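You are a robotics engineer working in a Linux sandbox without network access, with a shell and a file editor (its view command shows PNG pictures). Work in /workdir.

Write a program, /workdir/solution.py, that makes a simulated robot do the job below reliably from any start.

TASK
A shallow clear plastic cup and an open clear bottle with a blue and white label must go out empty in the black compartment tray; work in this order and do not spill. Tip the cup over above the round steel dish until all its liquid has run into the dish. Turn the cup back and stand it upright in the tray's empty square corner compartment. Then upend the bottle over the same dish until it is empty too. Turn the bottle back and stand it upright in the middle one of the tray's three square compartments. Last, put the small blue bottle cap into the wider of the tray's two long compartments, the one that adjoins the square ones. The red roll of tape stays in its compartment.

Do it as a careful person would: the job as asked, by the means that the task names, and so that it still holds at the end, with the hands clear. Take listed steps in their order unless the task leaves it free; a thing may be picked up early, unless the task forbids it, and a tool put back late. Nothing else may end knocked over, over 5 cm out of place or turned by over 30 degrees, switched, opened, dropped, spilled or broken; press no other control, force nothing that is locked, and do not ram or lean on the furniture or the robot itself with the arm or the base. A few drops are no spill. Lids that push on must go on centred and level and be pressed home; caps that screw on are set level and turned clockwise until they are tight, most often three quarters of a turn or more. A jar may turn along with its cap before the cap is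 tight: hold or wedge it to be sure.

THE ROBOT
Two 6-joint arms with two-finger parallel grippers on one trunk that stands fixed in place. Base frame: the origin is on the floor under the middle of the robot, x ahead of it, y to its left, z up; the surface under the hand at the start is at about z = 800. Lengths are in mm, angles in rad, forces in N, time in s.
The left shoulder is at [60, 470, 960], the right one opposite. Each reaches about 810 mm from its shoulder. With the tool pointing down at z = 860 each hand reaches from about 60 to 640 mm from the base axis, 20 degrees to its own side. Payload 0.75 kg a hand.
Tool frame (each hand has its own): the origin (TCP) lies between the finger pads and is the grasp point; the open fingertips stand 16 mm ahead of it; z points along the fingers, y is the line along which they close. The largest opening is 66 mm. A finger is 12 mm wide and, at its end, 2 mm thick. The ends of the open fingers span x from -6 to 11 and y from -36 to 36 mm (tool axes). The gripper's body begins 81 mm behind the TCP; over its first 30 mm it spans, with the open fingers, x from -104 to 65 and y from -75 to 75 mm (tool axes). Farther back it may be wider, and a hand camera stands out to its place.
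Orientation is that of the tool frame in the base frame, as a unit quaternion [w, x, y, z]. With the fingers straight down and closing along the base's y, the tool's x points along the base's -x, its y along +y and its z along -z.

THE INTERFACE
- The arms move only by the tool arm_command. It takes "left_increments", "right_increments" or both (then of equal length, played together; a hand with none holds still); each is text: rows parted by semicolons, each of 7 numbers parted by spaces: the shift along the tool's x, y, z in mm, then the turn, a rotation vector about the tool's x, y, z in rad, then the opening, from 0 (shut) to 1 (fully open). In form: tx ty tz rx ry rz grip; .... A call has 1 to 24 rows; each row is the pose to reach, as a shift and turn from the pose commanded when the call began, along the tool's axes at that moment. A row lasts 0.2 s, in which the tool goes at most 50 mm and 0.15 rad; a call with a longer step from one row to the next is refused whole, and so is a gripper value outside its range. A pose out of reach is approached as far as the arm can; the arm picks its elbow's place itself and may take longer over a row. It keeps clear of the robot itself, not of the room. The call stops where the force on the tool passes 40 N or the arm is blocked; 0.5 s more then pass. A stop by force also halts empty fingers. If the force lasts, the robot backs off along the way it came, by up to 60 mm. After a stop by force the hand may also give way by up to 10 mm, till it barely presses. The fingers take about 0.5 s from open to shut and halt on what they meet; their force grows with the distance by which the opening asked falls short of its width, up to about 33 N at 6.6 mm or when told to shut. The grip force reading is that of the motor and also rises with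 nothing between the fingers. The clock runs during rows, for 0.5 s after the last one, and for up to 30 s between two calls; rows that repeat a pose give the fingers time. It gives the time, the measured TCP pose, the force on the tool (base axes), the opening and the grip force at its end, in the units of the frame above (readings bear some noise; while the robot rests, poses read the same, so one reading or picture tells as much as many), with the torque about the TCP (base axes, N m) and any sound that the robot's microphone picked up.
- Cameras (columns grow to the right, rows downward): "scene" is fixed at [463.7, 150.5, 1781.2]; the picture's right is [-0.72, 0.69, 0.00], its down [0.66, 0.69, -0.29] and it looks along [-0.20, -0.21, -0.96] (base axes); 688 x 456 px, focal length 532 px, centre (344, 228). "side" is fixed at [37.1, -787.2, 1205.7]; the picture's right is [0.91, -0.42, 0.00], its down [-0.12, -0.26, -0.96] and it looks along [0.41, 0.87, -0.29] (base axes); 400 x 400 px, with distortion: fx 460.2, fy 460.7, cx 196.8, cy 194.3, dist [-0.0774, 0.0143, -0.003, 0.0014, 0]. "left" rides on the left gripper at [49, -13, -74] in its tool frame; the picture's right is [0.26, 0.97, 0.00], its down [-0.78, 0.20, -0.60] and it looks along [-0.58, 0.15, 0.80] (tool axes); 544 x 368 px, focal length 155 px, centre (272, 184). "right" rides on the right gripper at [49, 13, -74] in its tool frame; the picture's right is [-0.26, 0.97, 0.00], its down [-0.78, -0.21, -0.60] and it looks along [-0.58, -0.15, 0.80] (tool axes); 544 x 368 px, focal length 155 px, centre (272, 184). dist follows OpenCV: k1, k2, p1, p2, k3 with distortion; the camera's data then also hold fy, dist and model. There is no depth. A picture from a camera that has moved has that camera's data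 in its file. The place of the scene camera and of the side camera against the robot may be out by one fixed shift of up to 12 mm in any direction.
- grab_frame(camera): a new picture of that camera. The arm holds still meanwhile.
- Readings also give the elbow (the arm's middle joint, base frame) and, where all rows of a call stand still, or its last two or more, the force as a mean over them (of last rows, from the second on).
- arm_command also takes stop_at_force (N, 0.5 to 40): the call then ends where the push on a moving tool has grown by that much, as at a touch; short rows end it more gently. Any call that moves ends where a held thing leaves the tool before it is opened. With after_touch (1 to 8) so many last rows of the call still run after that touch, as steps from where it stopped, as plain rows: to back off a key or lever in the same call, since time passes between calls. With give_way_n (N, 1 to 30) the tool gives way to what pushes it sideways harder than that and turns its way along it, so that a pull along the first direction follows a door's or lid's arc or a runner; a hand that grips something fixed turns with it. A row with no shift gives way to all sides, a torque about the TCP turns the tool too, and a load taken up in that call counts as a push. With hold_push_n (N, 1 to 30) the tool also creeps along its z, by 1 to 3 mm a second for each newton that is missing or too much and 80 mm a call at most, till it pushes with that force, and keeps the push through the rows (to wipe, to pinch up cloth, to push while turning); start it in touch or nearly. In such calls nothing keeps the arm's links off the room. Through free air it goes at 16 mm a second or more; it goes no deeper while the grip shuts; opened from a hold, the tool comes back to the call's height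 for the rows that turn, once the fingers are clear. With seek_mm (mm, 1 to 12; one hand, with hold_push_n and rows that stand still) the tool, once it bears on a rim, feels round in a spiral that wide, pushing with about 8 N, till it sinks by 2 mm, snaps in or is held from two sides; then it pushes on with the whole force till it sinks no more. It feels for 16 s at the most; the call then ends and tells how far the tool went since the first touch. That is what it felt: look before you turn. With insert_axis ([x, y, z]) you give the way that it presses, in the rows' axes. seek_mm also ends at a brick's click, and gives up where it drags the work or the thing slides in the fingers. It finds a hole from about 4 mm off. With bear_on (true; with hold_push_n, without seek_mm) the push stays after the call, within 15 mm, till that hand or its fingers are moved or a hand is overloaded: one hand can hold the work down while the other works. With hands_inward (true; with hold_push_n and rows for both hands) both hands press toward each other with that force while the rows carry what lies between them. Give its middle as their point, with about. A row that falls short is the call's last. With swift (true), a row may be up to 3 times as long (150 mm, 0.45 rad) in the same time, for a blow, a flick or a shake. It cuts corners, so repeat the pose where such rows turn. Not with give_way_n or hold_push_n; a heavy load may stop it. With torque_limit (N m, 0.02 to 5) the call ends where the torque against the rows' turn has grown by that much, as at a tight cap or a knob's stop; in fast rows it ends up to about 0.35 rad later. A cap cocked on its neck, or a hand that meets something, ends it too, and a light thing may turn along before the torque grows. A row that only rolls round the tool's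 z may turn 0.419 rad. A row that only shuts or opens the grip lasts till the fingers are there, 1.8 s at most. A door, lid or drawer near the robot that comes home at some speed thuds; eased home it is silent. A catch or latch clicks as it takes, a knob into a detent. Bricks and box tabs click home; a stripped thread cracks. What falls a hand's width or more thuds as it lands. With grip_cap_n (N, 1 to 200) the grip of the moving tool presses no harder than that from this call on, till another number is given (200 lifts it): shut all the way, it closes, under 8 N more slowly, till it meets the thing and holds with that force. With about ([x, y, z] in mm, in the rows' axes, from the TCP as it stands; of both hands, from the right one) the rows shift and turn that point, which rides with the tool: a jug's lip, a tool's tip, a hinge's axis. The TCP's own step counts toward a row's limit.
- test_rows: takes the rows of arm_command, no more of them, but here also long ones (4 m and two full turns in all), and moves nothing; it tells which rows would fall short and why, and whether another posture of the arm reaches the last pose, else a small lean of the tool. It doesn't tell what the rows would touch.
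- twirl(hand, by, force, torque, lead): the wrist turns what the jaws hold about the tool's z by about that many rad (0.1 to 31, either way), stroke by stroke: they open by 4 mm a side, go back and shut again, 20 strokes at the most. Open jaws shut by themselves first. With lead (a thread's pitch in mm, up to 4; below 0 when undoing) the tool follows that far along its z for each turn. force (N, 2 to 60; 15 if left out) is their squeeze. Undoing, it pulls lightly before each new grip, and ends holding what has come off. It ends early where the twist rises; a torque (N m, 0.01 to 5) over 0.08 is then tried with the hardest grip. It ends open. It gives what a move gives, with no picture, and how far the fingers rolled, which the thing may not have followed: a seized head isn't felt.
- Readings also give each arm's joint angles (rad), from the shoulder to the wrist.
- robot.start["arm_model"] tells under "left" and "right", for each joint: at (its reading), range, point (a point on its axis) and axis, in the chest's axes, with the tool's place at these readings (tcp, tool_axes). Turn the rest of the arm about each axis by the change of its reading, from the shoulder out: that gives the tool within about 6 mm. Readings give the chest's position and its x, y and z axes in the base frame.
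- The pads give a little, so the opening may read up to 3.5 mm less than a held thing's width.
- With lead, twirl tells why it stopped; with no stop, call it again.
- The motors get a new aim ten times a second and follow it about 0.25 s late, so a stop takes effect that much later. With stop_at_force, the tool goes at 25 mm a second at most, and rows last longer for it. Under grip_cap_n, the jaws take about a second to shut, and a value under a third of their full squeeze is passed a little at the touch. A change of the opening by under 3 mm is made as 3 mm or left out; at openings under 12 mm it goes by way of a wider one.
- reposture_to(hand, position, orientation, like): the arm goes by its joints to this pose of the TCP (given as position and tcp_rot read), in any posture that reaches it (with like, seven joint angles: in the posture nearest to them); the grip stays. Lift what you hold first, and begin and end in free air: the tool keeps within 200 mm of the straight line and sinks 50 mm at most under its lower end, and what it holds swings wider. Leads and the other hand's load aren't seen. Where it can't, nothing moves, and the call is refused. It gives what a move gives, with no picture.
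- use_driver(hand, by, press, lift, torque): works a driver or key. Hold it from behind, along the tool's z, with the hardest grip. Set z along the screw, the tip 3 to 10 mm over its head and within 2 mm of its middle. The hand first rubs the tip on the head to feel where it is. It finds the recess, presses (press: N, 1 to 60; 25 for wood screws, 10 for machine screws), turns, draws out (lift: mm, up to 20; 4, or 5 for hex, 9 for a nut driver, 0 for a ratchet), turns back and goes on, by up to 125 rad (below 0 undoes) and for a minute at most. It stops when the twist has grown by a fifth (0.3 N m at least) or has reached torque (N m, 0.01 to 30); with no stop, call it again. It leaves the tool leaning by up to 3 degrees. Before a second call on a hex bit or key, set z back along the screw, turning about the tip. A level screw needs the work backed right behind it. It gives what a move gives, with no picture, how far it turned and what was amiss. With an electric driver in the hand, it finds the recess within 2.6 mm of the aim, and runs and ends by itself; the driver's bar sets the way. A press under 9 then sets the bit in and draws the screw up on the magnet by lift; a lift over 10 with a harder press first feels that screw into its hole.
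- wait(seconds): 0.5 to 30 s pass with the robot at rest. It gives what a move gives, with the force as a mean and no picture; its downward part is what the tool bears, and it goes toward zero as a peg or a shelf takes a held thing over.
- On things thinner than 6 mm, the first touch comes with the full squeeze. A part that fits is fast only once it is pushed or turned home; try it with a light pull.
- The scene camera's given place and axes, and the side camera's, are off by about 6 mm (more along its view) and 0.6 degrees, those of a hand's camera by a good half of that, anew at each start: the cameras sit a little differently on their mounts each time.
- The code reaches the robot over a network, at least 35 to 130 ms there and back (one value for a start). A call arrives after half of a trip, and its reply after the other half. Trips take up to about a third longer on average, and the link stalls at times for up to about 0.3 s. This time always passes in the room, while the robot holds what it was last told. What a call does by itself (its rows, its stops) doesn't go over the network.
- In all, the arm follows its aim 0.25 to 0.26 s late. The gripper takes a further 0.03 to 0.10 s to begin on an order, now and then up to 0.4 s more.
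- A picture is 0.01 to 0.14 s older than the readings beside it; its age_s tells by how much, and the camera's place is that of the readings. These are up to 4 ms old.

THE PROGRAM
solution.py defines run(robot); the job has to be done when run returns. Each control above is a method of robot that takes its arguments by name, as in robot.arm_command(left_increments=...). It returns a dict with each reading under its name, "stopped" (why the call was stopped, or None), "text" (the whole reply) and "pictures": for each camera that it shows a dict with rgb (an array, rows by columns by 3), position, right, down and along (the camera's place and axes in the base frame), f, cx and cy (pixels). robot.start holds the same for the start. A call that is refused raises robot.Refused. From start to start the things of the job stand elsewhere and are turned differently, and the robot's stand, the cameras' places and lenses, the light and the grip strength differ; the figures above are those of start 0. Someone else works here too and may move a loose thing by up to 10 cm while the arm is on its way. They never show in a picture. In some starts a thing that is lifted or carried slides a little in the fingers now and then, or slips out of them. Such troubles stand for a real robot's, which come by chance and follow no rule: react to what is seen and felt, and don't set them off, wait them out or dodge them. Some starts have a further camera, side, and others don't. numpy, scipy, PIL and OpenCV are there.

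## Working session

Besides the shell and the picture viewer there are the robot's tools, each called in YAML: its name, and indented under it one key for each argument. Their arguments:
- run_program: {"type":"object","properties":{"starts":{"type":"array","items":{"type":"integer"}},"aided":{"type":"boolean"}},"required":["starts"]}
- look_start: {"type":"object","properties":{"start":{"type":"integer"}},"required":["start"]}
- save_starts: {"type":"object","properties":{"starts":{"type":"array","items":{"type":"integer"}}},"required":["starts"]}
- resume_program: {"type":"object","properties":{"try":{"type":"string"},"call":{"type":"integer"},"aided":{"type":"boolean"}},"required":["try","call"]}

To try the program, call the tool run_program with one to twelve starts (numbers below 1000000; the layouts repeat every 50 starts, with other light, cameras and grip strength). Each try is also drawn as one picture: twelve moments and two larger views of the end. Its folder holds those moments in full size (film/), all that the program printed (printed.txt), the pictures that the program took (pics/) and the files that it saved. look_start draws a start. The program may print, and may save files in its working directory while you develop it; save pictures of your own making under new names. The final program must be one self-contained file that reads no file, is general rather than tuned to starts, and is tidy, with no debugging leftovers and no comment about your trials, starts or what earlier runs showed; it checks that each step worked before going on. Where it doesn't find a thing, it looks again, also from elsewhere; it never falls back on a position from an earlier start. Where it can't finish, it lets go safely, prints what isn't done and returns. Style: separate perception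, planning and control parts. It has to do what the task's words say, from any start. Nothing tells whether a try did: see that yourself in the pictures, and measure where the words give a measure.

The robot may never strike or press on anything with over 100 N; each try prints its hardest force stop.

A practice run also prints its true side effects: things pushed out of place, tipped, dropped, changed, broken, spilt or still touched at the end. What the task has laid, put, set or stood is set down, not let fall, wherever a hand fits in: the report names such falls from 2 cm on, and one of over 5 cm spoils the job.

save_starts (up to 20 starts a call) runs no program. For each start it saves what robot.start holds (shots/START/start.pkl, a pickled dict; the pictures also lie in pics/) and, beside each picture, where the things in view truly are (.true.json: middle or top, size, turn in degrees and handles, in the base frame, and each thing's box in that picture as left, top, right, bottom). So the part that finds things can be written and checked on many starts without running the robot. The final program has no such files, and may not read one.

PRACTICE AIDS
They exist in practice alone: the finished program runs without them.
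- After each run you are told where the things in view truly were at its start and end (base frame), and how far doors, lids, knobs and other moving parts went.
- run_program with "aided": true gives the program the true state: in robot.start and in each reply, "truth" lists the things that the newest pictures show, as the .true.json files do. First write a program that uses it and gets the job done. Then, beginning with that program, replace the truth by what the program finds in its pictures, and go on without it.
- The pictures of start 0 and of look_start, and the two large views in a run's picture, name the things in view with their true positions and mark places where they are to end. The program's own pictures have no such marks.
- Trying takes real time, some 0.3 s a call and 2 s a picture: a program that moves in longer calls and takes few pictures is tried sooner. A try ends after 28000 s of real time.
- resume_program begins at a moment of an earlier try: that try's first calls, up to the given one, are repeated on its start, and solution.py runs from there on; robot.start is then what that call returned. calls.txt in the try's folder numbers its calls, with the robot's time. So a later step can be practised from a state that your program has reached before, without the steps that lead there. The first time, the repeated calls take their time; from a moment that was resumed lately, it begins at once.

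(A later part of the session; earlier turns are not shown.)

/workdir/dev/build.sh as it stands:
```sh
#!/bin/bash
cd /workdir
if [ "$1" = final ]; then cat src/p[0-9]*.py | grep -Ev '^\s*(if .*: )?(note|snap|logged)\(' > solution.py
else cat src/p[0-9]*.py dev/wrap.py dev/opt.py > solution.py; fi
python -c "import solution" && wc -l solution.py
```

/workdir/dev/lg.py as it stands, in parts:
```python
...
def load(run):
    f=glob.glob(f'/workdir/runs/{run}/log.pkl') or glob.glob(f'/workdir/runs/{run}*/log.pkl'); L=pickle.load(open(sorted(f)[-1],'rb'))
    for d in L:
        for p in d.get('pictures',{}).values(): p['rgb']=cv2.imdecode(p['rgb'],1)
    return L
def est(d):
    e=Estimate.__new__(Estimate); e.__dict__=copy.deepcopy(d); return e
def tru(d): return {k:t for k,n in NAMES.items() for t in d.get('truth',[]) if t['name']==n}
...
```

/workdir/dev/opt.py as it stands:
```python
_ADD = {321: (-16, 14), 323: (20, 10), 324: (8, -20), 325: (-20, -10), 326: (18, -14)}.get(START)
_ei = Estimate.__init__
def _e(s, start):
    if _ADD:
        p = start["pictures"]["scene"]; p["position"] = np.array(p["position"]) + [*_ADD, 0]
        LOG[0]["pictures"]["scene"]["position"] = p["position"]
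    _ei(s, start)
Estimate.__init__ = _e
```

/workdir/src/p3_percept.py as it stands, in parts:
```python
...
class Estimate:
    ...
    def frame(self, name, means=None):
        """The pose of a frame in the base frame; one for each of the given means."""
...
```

run_program:
  starts: [313,321,323,324,325,326]
  aided: true

```text
start 313: the program ran to its end; ended at 376 s after 171 calls; force stops 0; side effects: none; picture: runs/052_start313/film.png
truly, at the start (base frame, mm): clear scrap cup middle [284.0, 247.0, 816.0], turned 104.0 degrees; steel dish middle [309.0, -48.0, 818.0], turned -1.0 degrees; tray top [297.0, -156.0, 804.0], turned -90.0 degrees; alcohol bottle middle [280.0, 61.0, 874.0], turned -144.0 degrees; tray top [297.0, -230.0, 804.0], turned -90.0 degrees; lid middle [440.0, 10.0, 808.0], turned -90.0 degrees; tray top [356.0, -230.0, 804.0], turned -90.0 degrees; parts tray middle [335.0, -230.0, 817.0], turned -90.0 degrees; insulating tape middle [297.0, -304.0, 813.0], turned -90.0 degrees; blue battery plug middle [535.0, -78.0, 804.0], turned 0.0 degrees; right tricopter motor middle [610.0, -279.0, 822.0], turned to -0.0 degrees (shut 0.0, open 360.0); flight battery middle [535.0, 50.0, 814.0], turned -90.0 degrees; arming switch middle [529.0, 270.0, 840.0], slid to 0.0 (shut 0.0, open 10.0); red lead of the blue battery middle [546.0, -25.0, 804.0]; black lead of the blue battery middle [556.0, -25.0, 803.0]; pitch stick middle [573.0, 267.0, 851.0], turned to 0.0 degrees (shut -26.0, open 26.0)
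truly, at the end (base frame, mm): clear scrap cup middle [299.0, -152.0, 825.0], turned -137.0 degrees; steel dish middle [309.0, -48.0, 818.0], turned -1.0 degrees; tray top [299.0, -154.0, 804.0], turned -90.0 degrees; alcohol bottle middle [297.0, -224.0, 878.0], turned -65.0 degrees; tray top [298.0, -228.0, 804.0], turned -90.0 degrees; lid middle [356.0, -288.0, 812.0], turned 38.0 degrees; tray top [358.0, -228.0, 804.0], turned -90.0 degrees; stubby screwdriver middle [410.0, 570.0, 816.0], turned -110.0 degrees; tail tricopter motor middle [577.0, -533.0, 866.0], turned to -0.0 degrees (shut 0.0, open 360.0); beeper switch middle [529.0, 360.0, 840.0], slid to 0.0 (shut 0.0, open 10.0); circuit board middle [515.0, 480.0, 804.0], turned -90.0 degrees; throttle stick middle [564.0, 353.0, 849.0], turned to -26.0 degrees (shut -26.0, open 26.0); marker pen middle [280.0, 610.0, 809.0], turned -80.0 degrees; insulating tape middle [298.0, -302.0, 813.0], turned -90.0 degrees; arming switch middle [529.0, 270.0, 840.0], slid to 0.0 (shut 0.0, open 10.0); radio power switch middle [577.0, 315.0, 840.0], slid to 0.0 (shut 0.0, open 10.0)
truly, parts that move: right tricopter motor turns from 0 (shut) to 360 (open) degrees: -0 at the start, -0 to -0 on the way, -0 at the end; arming switch slides from 0 (shut) to 10 (open) mm: 0 at the start, 0 to 0 on the way, 0 at the end; pitch stick turns from -26 (shut) to 26 (open) degrees: 0 at the start, 0 to 0 on the way, 0 at the end; beeper switch slides from 0 (shut) to 10 (open) mm: 0 at the start, 0 to 0 on the way, 0 at the end; throttle stick turns from -26 (shut) to 26 (open) degrees: -26 at the start, -26 to -26 on the way, -26 at the end; radio power switch slides from 0 (shut) to 10 (open) mm: 0 at the start, 0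 to 0 on the way, 0 at the end; tail tricopter motor turns from 0 (shut) to 360 (open) degrees: -0 at the start, -0 to -0 on the way, -0 at the end; front left motor turns from 0 (shut) to 360 (open) degrees: -0 at the start, -0 to -0 on the way, -0 at the end
Done.

start 321: the program ran to its end; ended at 410 s after 201 calls; force stops 0; side effects: none; picture: runs/052_start321/film.png
truly, at the start (base frame, mm): clear scrap cup middle [339.0, 211.0, 816.0], turned 164.0 degrees; steel dish middle [329.0, 25.0, 818.0], turned 24.0 degrees; tray top [347.0, -106.0, 804.0], turned -90.0 degrees; alcohol bottle middle [446.0, 213.0, 874.0], turned 26.0 degrees; tray top [347.0, -180.0, 804.0], turned -90.0 degrees; lid middle [490.0, 60.0, 808.0], turned -90.0 degrees; tray top [406.0, -180.0, 804.0], turned -90.0 degrees; parts tray middle [385.0, -180.0, 817.0], turned -90.0 degrees; insulating tape middle [347.0, -254.0, 813.0], turned -90.0 degrees; flight battery middle [585.0, 100.0, 814.0], turned -90.0 degrees; radio transmitter middle [619.0, 360.0, 818.0], turned -90.0 degrees; red lead of the blue battery middle [596.0, 25.0, 804.0]; blue battery plug middle [585.0, -29.0, 804.0], turned 0.0 degrees; black lead of the blue battery middle [606.0, 25.0, 803.0]
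truly, at the end (base frame, mm): clear scrap cup middle [346.0, -103.0, 826.0], turned -14.0 degrees; steel dish middle [329.0, 25.0, 818.0], turned 24.0 degrees; tray top [348.0, -105.0, 804.0], turned -90.0 degrees; alcohol bottle middle [350.0, -178.0, 878.0], turned 22.0 degrees; tray top [348.0, -179.0, 804.0], turned -90.0 degrees; lid middle [405.0, -238.0, 812.0], turned 22.0 degrees; tray top [407.0, -179.0, 804.0], turned -90.0 degrees; tail tricopter motor middle [627.0, -483.0, 866.0], turned to -0.0 degrees (shut 0.0, open 360.0); marker pen middle [330.0, 660.0, 809.0], turned -80.0 degrees; clockwise spare propeller middle [390.0, -660.0, 803.0], turned -78.0 degrees; anticlockwise spare propeller middle [330.0, -660.0, 803.0], turned -96.0 degrees; flight battery middle [490.0, -660.0, 814.0], turned -90.0 degrees; insulating tape middle [348.0, -253.0, 813.0], turned -90.0 degrees; flight battery middle [590.0, -660.0, 814.0], turned -90.0 degrees; parts tray middle [386.0, -179.0, 817.0], turned -90.0 degrees; red lead of the purple battery middle [501.0, -735.0, 804.0]
truly, parts that move: pitch stick turns from -26 (shut) to 26 (open) degrees: 0 at the start, 0 to 0 on the way, 0 at the end; right tricopter motor turns from 0 (shut) to 360 (open) degrees: -0 at the start, -0 to -0 on the way, -0 at the end; tail tricopter motor turns from 0 (shut) to 360 (open) degrees: -0 at the start, -0 to -0 on the way, -0 at the end; throttle stick turns from -26 (shut) to 26 (open) degrees: -26 at the start, -26 to -26 on the way, -26 at the end; arming switch slides from 0 (shut) to 10 (open) mm: 0 at the start, 0 to 0 on the way, 0 at the end; beeper switch slides from 0 (shut) to 10 (open) mm: 0 at the start, 0 to 0 on the way, 0 at the end; radio power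 switch slides from 0 (shut) to 10 (open) mm: 0 at the start, 0 to 0 on the way, 0 at the end; front left motor turns from 0 (shut) to 360 (open) degrees: -0 at the start, -0 to -0 on the way, -0 at the end
Done.

start 323: the program ran to its end; ended at 444 s after 215 calls; force stops 0; side effects: none; picture: runs/052_start323/film.png
truly, at the start (base frame, mm): clear scrap cup middle [366.0, 353.0, 816.0], turned -55.0 degrees; steel dish middle [326.0, 124.0, 818.0], turned -124.0 degrees; tray top [347.0, -56.0, 804.0], turned -90.0 degrees; alcohol bottle middle [501.0, 269.0, 874.0], turned -43.0 degrees; tray top [347.0, -130.0, 804.0], turned -90.0 degrees; lid middle [490.0, 110.0, 808.0], turned -90.0 degrees; tray top [406.0, -130.0, 804.0], turned -90.0 degrees; parts tray middle [385.0, -130.0, 817.0], turned -90.0 degrees; insulating tape middle [347.0, -204.0, 813.0], turned -90.0 degrees; flight battery middle [585.0, 150.0, 814.0], turned -90.0 degrees; arming switch middle [579.0, 370.0, 840.0], slid to 0.0 (shut 0.0, open 10.0); blue battery plug middle [585.0, 21.0, 804.0], turned 0.0 degrees; red lead of the blue battery middle [596.0, 75.0, 804.0]; black lead of the blue battery middle [606.0, 75.0, 803.0]
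truly, at the end (base frame, mm): clear scrap cup middle [346.0, -54.0, 822.0], turned 129.0 degrees; steel dish middle [326.0, 124.0, 818.0], turned -124.0 degrees; tray top [347.0, -55.0, 804.0], turned -90.0 degrees; alcohol bottle middle [349.0, -130.0, 878.0], turned -85.0 degrees; tray top [347.0, -129.0, 804.0], turned -90.0 degrees; lid middle [404.0, -190.0, 812.0], turned 2.0 degrees; tray top [407.0, -129.0, 804.0], turned -90.0 degrees; clockwise spare propeller middle [390.0, -610.0, 803.0], turned -78.0 degrees; anticlockwise spare propeller middle [330.0, -610.0, 803.0], turned -96.0 degrees; flight battery middle [490.0, -610.0, 814.0], turned -90.0 degrees; tail tricopter motor middle [627.0, -433.0, 866.0], turned to -0.0 degrees (shut 0.0, open 360.0); arming switch middle [579.0, 370.0, 840.0], slid to 0.0 (shut 0.0, open 10.0); stubby screwdriver middle [460.0, 670.0, 816.0], turned -110.0 degrees; marker pen middle [330.0, 710.0, 809.0], turned -80.0 degrees; radio transmitter middle [619.0, 410.0, 818.0], turned -90.0 degrees; flight battery middle [590.0, -610.0, 814.0], turned -90.0 degrees
truly, parts that move: arming switch slides from 0 (shut) to 10 (open) mm: 0 at the start, 0 to 0 on the way, 0 at the end; tail tricopter motor turns from 0 (shut) to 360 (open) degrees: -0 at the start, -0 to -0 on the way, -0 at the end; throttle stick turns from -26 (shut) to 26 (open) degrees: -26 at the start, -26 to -26 on the way, -26 at the end; beeper switch slides from 0 (shut) to 10 (open) mm: 0 at the start, 0 to 0 on the way, 0 at the end; right tricopter motor turns from 0 (shut) to 360 (open) degrees: -0 at the start, -0 to -0 on the way, -0 at the end; pitch stick turns from -26 (shut) to 26 (open) degrees: 0 at the start, 0 to 0 on the way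, 0 at the end; radio power switch slides from 0 (shut) to 10 (open) mm: 0 at the start, 0 to 0 on the way, 0 at the end; front left motor turns from 0 (shut) to 360 (open) degrees: -0 at the start, -0 to -0 on the way, -0 at the end
Done.

start 324: the program ran to its end; ended at 414 s after 200 calls; force stops 0; side effects: none; picture: runs/052_start324/film.png
truly, at the start (base frame, mm): clear scrap cup middle [301.0, 346.0, 816.0], turned 38.0 degrees; steel dish middle [269.0, 67.0, 818.0], turned -12.0 degrees; tray top [297.0, -56.0, 804.0], turned -90.0 degrees; alcohol bottle middle [366.0, 138.0, 874.0], turned -82.0 degrees; tray top [297.0, -130.0, 804.0], turned -90.0 degrees; lid middle [440.0, 110.0, 808.0], turned -90.0 degrees; tray top [356.0, -130.0, 804.0], turned -90.0 degrees; parts tray middle [335.0, -130.0, 817.0], turned -90.0 degrees; insulating tape middle [297.0, -204.0, 813.0], turned -90.0 degrees; arming switch middle [529.0, 370.0, 840.0], slid to 0.0 (shut 0.0, open 10.0); pitch stick middle [573.0, 367.0, 851.0], turned to 0.0 degrees (shut -26.0, open 26.0); radio power switch middle [577.0, 415.0, 840.0], slid to 0.0 (shut 0.0, open 10.0); throttle stick middle [564.0, 453.0, 849.0], turned to -26.0 degrees (shut -26.0, open 26.0); radio transmitter middle [569.0, 410.0, 818.0], turned -90.0 degrees; flight battery middle [535.0, 150.0, 814.0], turned -90.0 degrees; blue battery plug middle [535.0, 22.0, 804.0], turned 0.0 degrees
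truly, at the end (base frame, mm): clear scrap cup middle [293.0, -52.0, 822.0], turned -179.0 degrees; steel dish middle [269.0, 67.0, 818.0], turned -12.0 degrees; tray top [295.0, -54.0, 804.0], turned -89.0 degrees; alcohol bottle middle [298.0, -130.0, 878.0], turned -94.0 degrees; tray top [296.0, -128.0, 804.0], turned -89.0 degrees; lid middle [354.0, -187.0, 812.0], turned 41.0 degrees; tray top [355.0, -127.0, 804.0], turned -89.0 degrees; beeper switch middle [529.0, 460.0, 840.0], slid to 0.0 (shut 0.0, open 10.0); tail tricopter motor middle [577.0, -433.0, 866.0], turned to -0.0 degrees (shut 0.0, open 360.0); throttle stick middle [564.0, 453.0, 849.0], turned to -26.0 degrees (shut -26.0, open 26.0); arming switch middle [529.0, 370.0, 840.0], slid to 0.0 (shut 0.0, open 10.0); flight battery middle [440.0, -610.0, 814.0], turned -90.0 degrees; radio power switch middle [577.0, 415.0, 840.0], slid to 0.0 (shut 0.0, open 10.0); pitch stick middle [573.0, 367.0, 851.0], turned to 0.0 degrees (shut -26.0, open 26.0); clockwise spare propeller middle [340.0, -610.0, 803.0], turned -78.0 degrees; radio transmitter middle [569.0, 410.0, 818.0], turned -90.0 degrees
truly, parts that move: arming switch slides from 0 (shut) to 10 (open) mm: 0 at the start, 0 to 0 on the way, 0 at the end; pitch stick turns from -26 (shut) to 26 (open) degrees: 0 at the start, 0 to 0 on the way, 0 at the end; radio power switch slides from 0 (shut) to 10 (open) mm: 0 at the start, 0 to 0 on the way, 0 at the end; throttle stick turns from -26 (shut) to 26 (open) degrees: -26 at the start, -26 to -26 on the way, -26 at the end; tail tricopter motor turns from 0 (shut) to 360 (open) degrees: -0 at the start, -0 to -0 on the way, -0 at the end; beeper switch slides from 0 (shut) to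 10 (open) mm: 0 at the start, 0 to 0 on the way, 0 at the end; right tricopter motor turns from 0 (shut) to 360 (open) degrees: -0 at the start, -0 to -0 on the way, -0 at the end; front left motor turns from 0 (shut) to 360 (open) degrees: -0 at the start, -0 to -0 on the way, -0 at the end
Done.

start 325: the program ran to its end; ended at 357 s after 158 calls; force stops 0; side effects: none; picture: runs/052_start325/film.png
truly, at the start (base frame, mm): clear scrap cup middle [300.0, 167.0, 816.0], turned 77.0 degrees; steel dish middle [341.0, 15.0, 818.0], turned 102.0 degrees; tray top [297.0, -106.0, 804.0], turned -90.0 degrees; alcohol bottle middle [446.0, 214.0, 874.0], turned 132.0 degrees; tray top [297.0, -180.0, 804.0], turned -90.0 degrees; lid middle [440.0, 60.0, 808.0], turned -90.0 degrees; tray top [356.0, -180.0, 804.0], turned -90.0 degrees; parts tray middle [335.0, -180.0, 817.0], turned -90.0 degrees; insulating tape middle [297.0, -254.0, 813.0], turned -90.0 degrees; blue battery plug middle [535.0, -28.0, 804.0], turned 0.0 degrees; red lead of the blue battery middle [546.0, 25.0, 804.0]; black lead of the blue battery middle [556.0, 25.0, 803.0]; flight battery middle [535.0, 100.0, 814.0], turned -90.0 degrees; right tricopter motor middle [610.0, -229.0, 822.0], turned to -0.0 degrees (shut 0.0, open 360.0)
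truly, at the end (base frame, mm): clear scrap cup middle [297.0, -99.0, 822.0], turned 180.0 degrees; steel dish middle [341.0, 15.0, 818.0], turned 102.0 degrees; tray top [298.0, -101.0, 804.0], turned -90.0 degrees; alcohol bottle middle [298.0, -175.0, 878.0], turned 93.0 degrees; tray top [298.0, -175.0, 804.0], turned -90.0 degrees; lid middle [357.0, -224.0, 812.0], turned 28.0 degrees; tray top [357.0, -175.0, 804.0], turned -90.0 degrees; tail tricopter motor middle [577.0, -483.0, 866.0], turned to -0.0 degrees (shut 0.0, open 360.0); stubby screwdriver middle [410.0, 620.0, 816.0], turned -110.0 degrees; circuit board middle [515.0, 530.0, 804.0], turned -90.0 degrees; flight battery middle [440.0, -660.0, 814.0], turned -90.0 degrees; pitch stick middle [573.0, 317.0, 851.0], turned to 0.0 degrees (shut -26.0, open 26.0); clockwise spare propeller middle [340.0, -660.0, 803.0], turned -78.0 degrees; marker pen middle [280.0, 660.0, 809.0], turned -80.0 degrees; radio transmitter middle [569.0, 360.0, 818.0], turned -90.0 degrees; anticlockwise spare propeller middle [280.0, -660.0, 803.0], turned -96.0 degrees
truly, parts that move: right tricopter motor turns from 0 (shut) to 360 (open) degrees: -0 at the start, -0 to -0 on the way, -0 at the end; tail tricopter motor turns from 0 (shut) to 360 (open) degrees: -0 at the start, -0 to -0 on the way, -0 at the end; pitch stick turns from -26 (shut) to 26 (open) degrees: 0 at the start, 0 to 0 on the way, 0 at the end; radio power switch slides from 0 (shut) to 10 (open) mm: 0 at the start, 0 to 0 on the way, 0 at the end; arming switch slides from 0 (shut) to 10 (open) mm: 0 at the start, 0 to 0 on the way, 0 at the end; beeper switch slides from 0 (shut) to 10 (open) mm: 0 at the start, 0 to 0 on the way, 0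 at the end; throttle stick turns from -26 (shut) to 26 (open) degrees: -26 at the start, -26 to -26 on the way, -26 at the end; flight camera turns from 0 (shut) to 50 (open) degrees: 17 at the start, 17 to 17 on the way, 17 at the end
Done.

start 326: the program ran to its end; ended at 370 s after 167 calls; force stops 0; side effects: none; picture: runs/052_start326/film.png
truly, at the start (base frame, mm): clear scrap cup middle [332.0, 170.0, 816.0], turned -71.0 degrees; steel dish middle [335.0, -22.0, 818.0], turned -97.0 degrees; tray top [297.0, -156.0, 804.0], turned -90.0 degrees; alcohol bottle middle [447.0, 121.0, 874.0], turned 168.0 degrees; tray top [297.0, -230.0, 804.0], turned -90.0 degrees; lid middle [440.0, 10.0, 808.0], turned -90.0 degrees; tray top [356.0, -230.0, 804.0], turned -90.0 degrees; parts tray middle [335.0, -230.0, 817.0], turned -90.0 degrees; insulating tape middle [297.0, -304.0, 813.0], turned -90.0 degrees; flight battery middle [535.0, 50.0, 814.0], turned -90.0 degrees; arming switch middle [529.0, 270.0, 840.0], slid to 0.0 (shut 0.0, open 10.0); blue battery plug middle [535.0, -78.0, 804.0], turned 0.0 degrees; pitch stick middle [573.0, 267.0, 851.0], turned to 0.0 degrees (shut -26.0, open 26.0); red lead of the blue battery middle [546.0, -25.0, 804.0]; black lead of the blue battery middle [556.0, -25.0, 803.0]; radio transmitter middle [569.0, 310.0, 818.0], turned -90.0 degrees
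truly, at the end (base frame, mm): clear scrap cup middle [291.0, -150.0, 825.0], turned 114.0 degrees; steel dish middle [335.0, -22.0, 818.0], turned -97.0 degrees; tray top [292.0, -152.0, 804.0], turned -89.0 degrees; alcohol bottle middle [294.0, -224.0, 878.0], turned -96.0 degrees; tray top [294.0, -226.0, 804.0], turned -89.0 degrees; lid middle [350.0, -151.0, 812.0], turned 40.0 degrees; tray top [353.0, -225.0, 804.0], turned -89.0 degrees; stubby screwdriver middle [410.0, 570.0, 816.0], turned -110.0 degrees; tail tricopter motor middle [577.0, -533.0, 866.0], turned to -0.0 degrees (shut 0.0, open 360.0); throttle stick middle [564.0, 353.0, 849.0], turned to -26.0 degrees (shut -26.0, open 26.0); marker pen middle [280.0, 610.0, 809.0], turned -80.0 degrees; insulating tape middle [296.0, -300.0, 813.0], turned -89.0 degrees; arming switch middle [529.0, 270.0, 840.0], slid to 0.0 (shut 0.0, open 10.0); radio transmitter middle [569.0, 310.0, 818.0], turned -90.0 degrees; pitch stick middle [573.0, 267.0, 851.0], turned to 0.0 degrees (shut -26.0, open 26.0); parts tray middle [332.0, -225.0, 817.0], turned -89.0 degrees
truly, parts that move: arming switch slides from 0 (shut) to 10 (open) mm: 0 at the start, 0 to 0 on the way, 0 at the end; pitch stick turns from -26 (shut) to 26 (open) degrees: 0 at the start, 0 to 0 on the way, 0 at the end; tail tricopter motor turns from 0 (shut) to 360 (open) degrees: -0 at the start, -0 to -0 on the way, -0 at the end; throttle stick turns from -26 (shut) to 26 (open) degrees: -26 at the start, -26 to -26 on the way, -26 at the end; right tricopter motor turns from 0 (shut) to 360 (open) degrees: -0 at the start, -0 to -0 on the way, -0 at the end; front left motor turns from 0 (shut) to 360 (open) degrees: -0 at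 the start, -0 to -0 on the way, -0 at the end; flight camera turns from 0 (shut) to 50 (open) degrees: 17 at the start, 17 to 17 on the way, 17 at the end
Done.
```

```bash
cd /workdir/dev; export OMP_NUM_THREADS=1 OPENBLAS_NUM_THREADS=1; python tl.py 052; python - <<'E'
from lg import *
for r in sorted(glob.glob('/workdir/runs/052*/log.pkl')):
    L=pickle.load(open(r,'rb')); P=[d for d in L if 'post' in d]; e0=est(P[0]['post']); T=tru(L[0])
    print(r.split('/')[-2],'first err',np.array(T['dish']['centre'][:2])-e0.frame('dish')[:2,3],[(i,d['text']) for i,d in enumerate(L) if d['call']=='note' and d['text'].startswith('retry') and i>13])
E
```

```text
start313 |14 cup l53 p2.93/116 let@79 -38,75,29t1 |86 cup r90 <99 MOVED tray[1 2 0]t0> <102 seat True 7.55 3.15> |107 bottle r23 p3.41/151 let@159 -37,1,79t2 |167 cap r74 let@201 20,-60,12t2 || END -37,76,25t5 -39,4,78t0 20,-60,12t0
start321 |14 cup l60 p0.88/115 let@67 -39,75,28t1 |74 cup r90 <90 seat True 7.1 1.39> |95 bottle l23 p3.05/138 let@142 -38,2,79t2 |150 cap l60 let@187 82,176,8t2 |195 cap r67 let@234 19,-59,15t1 || END -40,76,26t2 -36,1,78t0 19,-59,12t0
start323 |14 cup l60 p1.24/115 let@60 -39,76,28t2 |67 cup r90 <83 seat True 5.8 0.22> |89 bottle l23 <110 slid bottle> let@112 115,398,76t2 |118 bottle l17 p3.03/138 let@170 -37,0,81t1 |178 cap l82 let@211 5,180,8t2 |219 cap r67 let@256 19,-61,13t3 || END -39,75,22t1 -36,-1,78t0 19,-61,12t0
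start324 |14 cup l60 p1.01/115 let@70 -39,75,26t1 <71 MOVED tray[-2  1  0]t0> |77 cup r90 <92 seat True 5.19 1.5> |98 bottle l23 p3.04/138 let@148 -37,1,79t1 |156 cap l90 let@193 52,193,8t2 |199 cap r67 let@239 18,-59,14t3 || END -40,77,22t2 -36,-1,78t0 19,-59,12t0
start325 |14 cup r53 p1.22/115 let@69 -38,75,30t1 <69 MOVED tray[0 4 0]t0> |76 cup r90 <92 seat True 5.1 1.99> |97 bottle l23 p3.05/139 let@143 -38,1,78t1 |151 cap r60 let@189 21,-49,13t3 || END -39,76,22t1 -38,0,78t0 21,-49,12t0
start326 |14 cup l53 p0.95/115 let@69 -40,75,27t2 <69 MOVED tray[-4  2  0]t0> |76 cup r90 <88 MOVED tray[1 3 0]t0> <91 seat True 8.18 5.43> |96 bottle r23 p3.12/139 let@147 -38,2,79t1 |155 cap r74 let@196 19,74,13t3 || END -40,76,25t5 -38,2,78t0 19,74,12t0
052_start313 first err [-22.15  10.26] [(19, 'retry cup 0.5 0.79 14 False'), (45, 'retry cup 0.43 0.85 47 True'), (65, 'retry tray 0.48 0.52 23 False')]
052_start321 first err [ 14.94 -11.33] [(170, 'retry cap 0.0 0.0 1 False'), (178, 'retry cap 0.0 0.0 1 False')]
052_start323 first err [-30.06 -25.64] [(109, 'retry bottle 0.24 0.67 63 True'), (141, 'retry dish 0.33 1.0 3 False')]
052_start324 first err [-12.02  20.75] [(37, 'retry cup 0.3 1.0 33 True'), (224, 'retry cap 0.0 0.0 5 False')]
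052_start325 first err [24.09 13.05] [(53, 'retry tray 0.55 0.5 11 False'), (182, 'retry tray 0.5 1.0 8 False')]
052_start326 first err [-23.36   1.91] [(141, 'retry tray 0.44 0.44 9 False')]
```

```bash
cd /workdir/dev; : > opt.py; ./build.sh; rm -rf src_053; cp -r ../src src_053
```

```text
1908 solution.py
```

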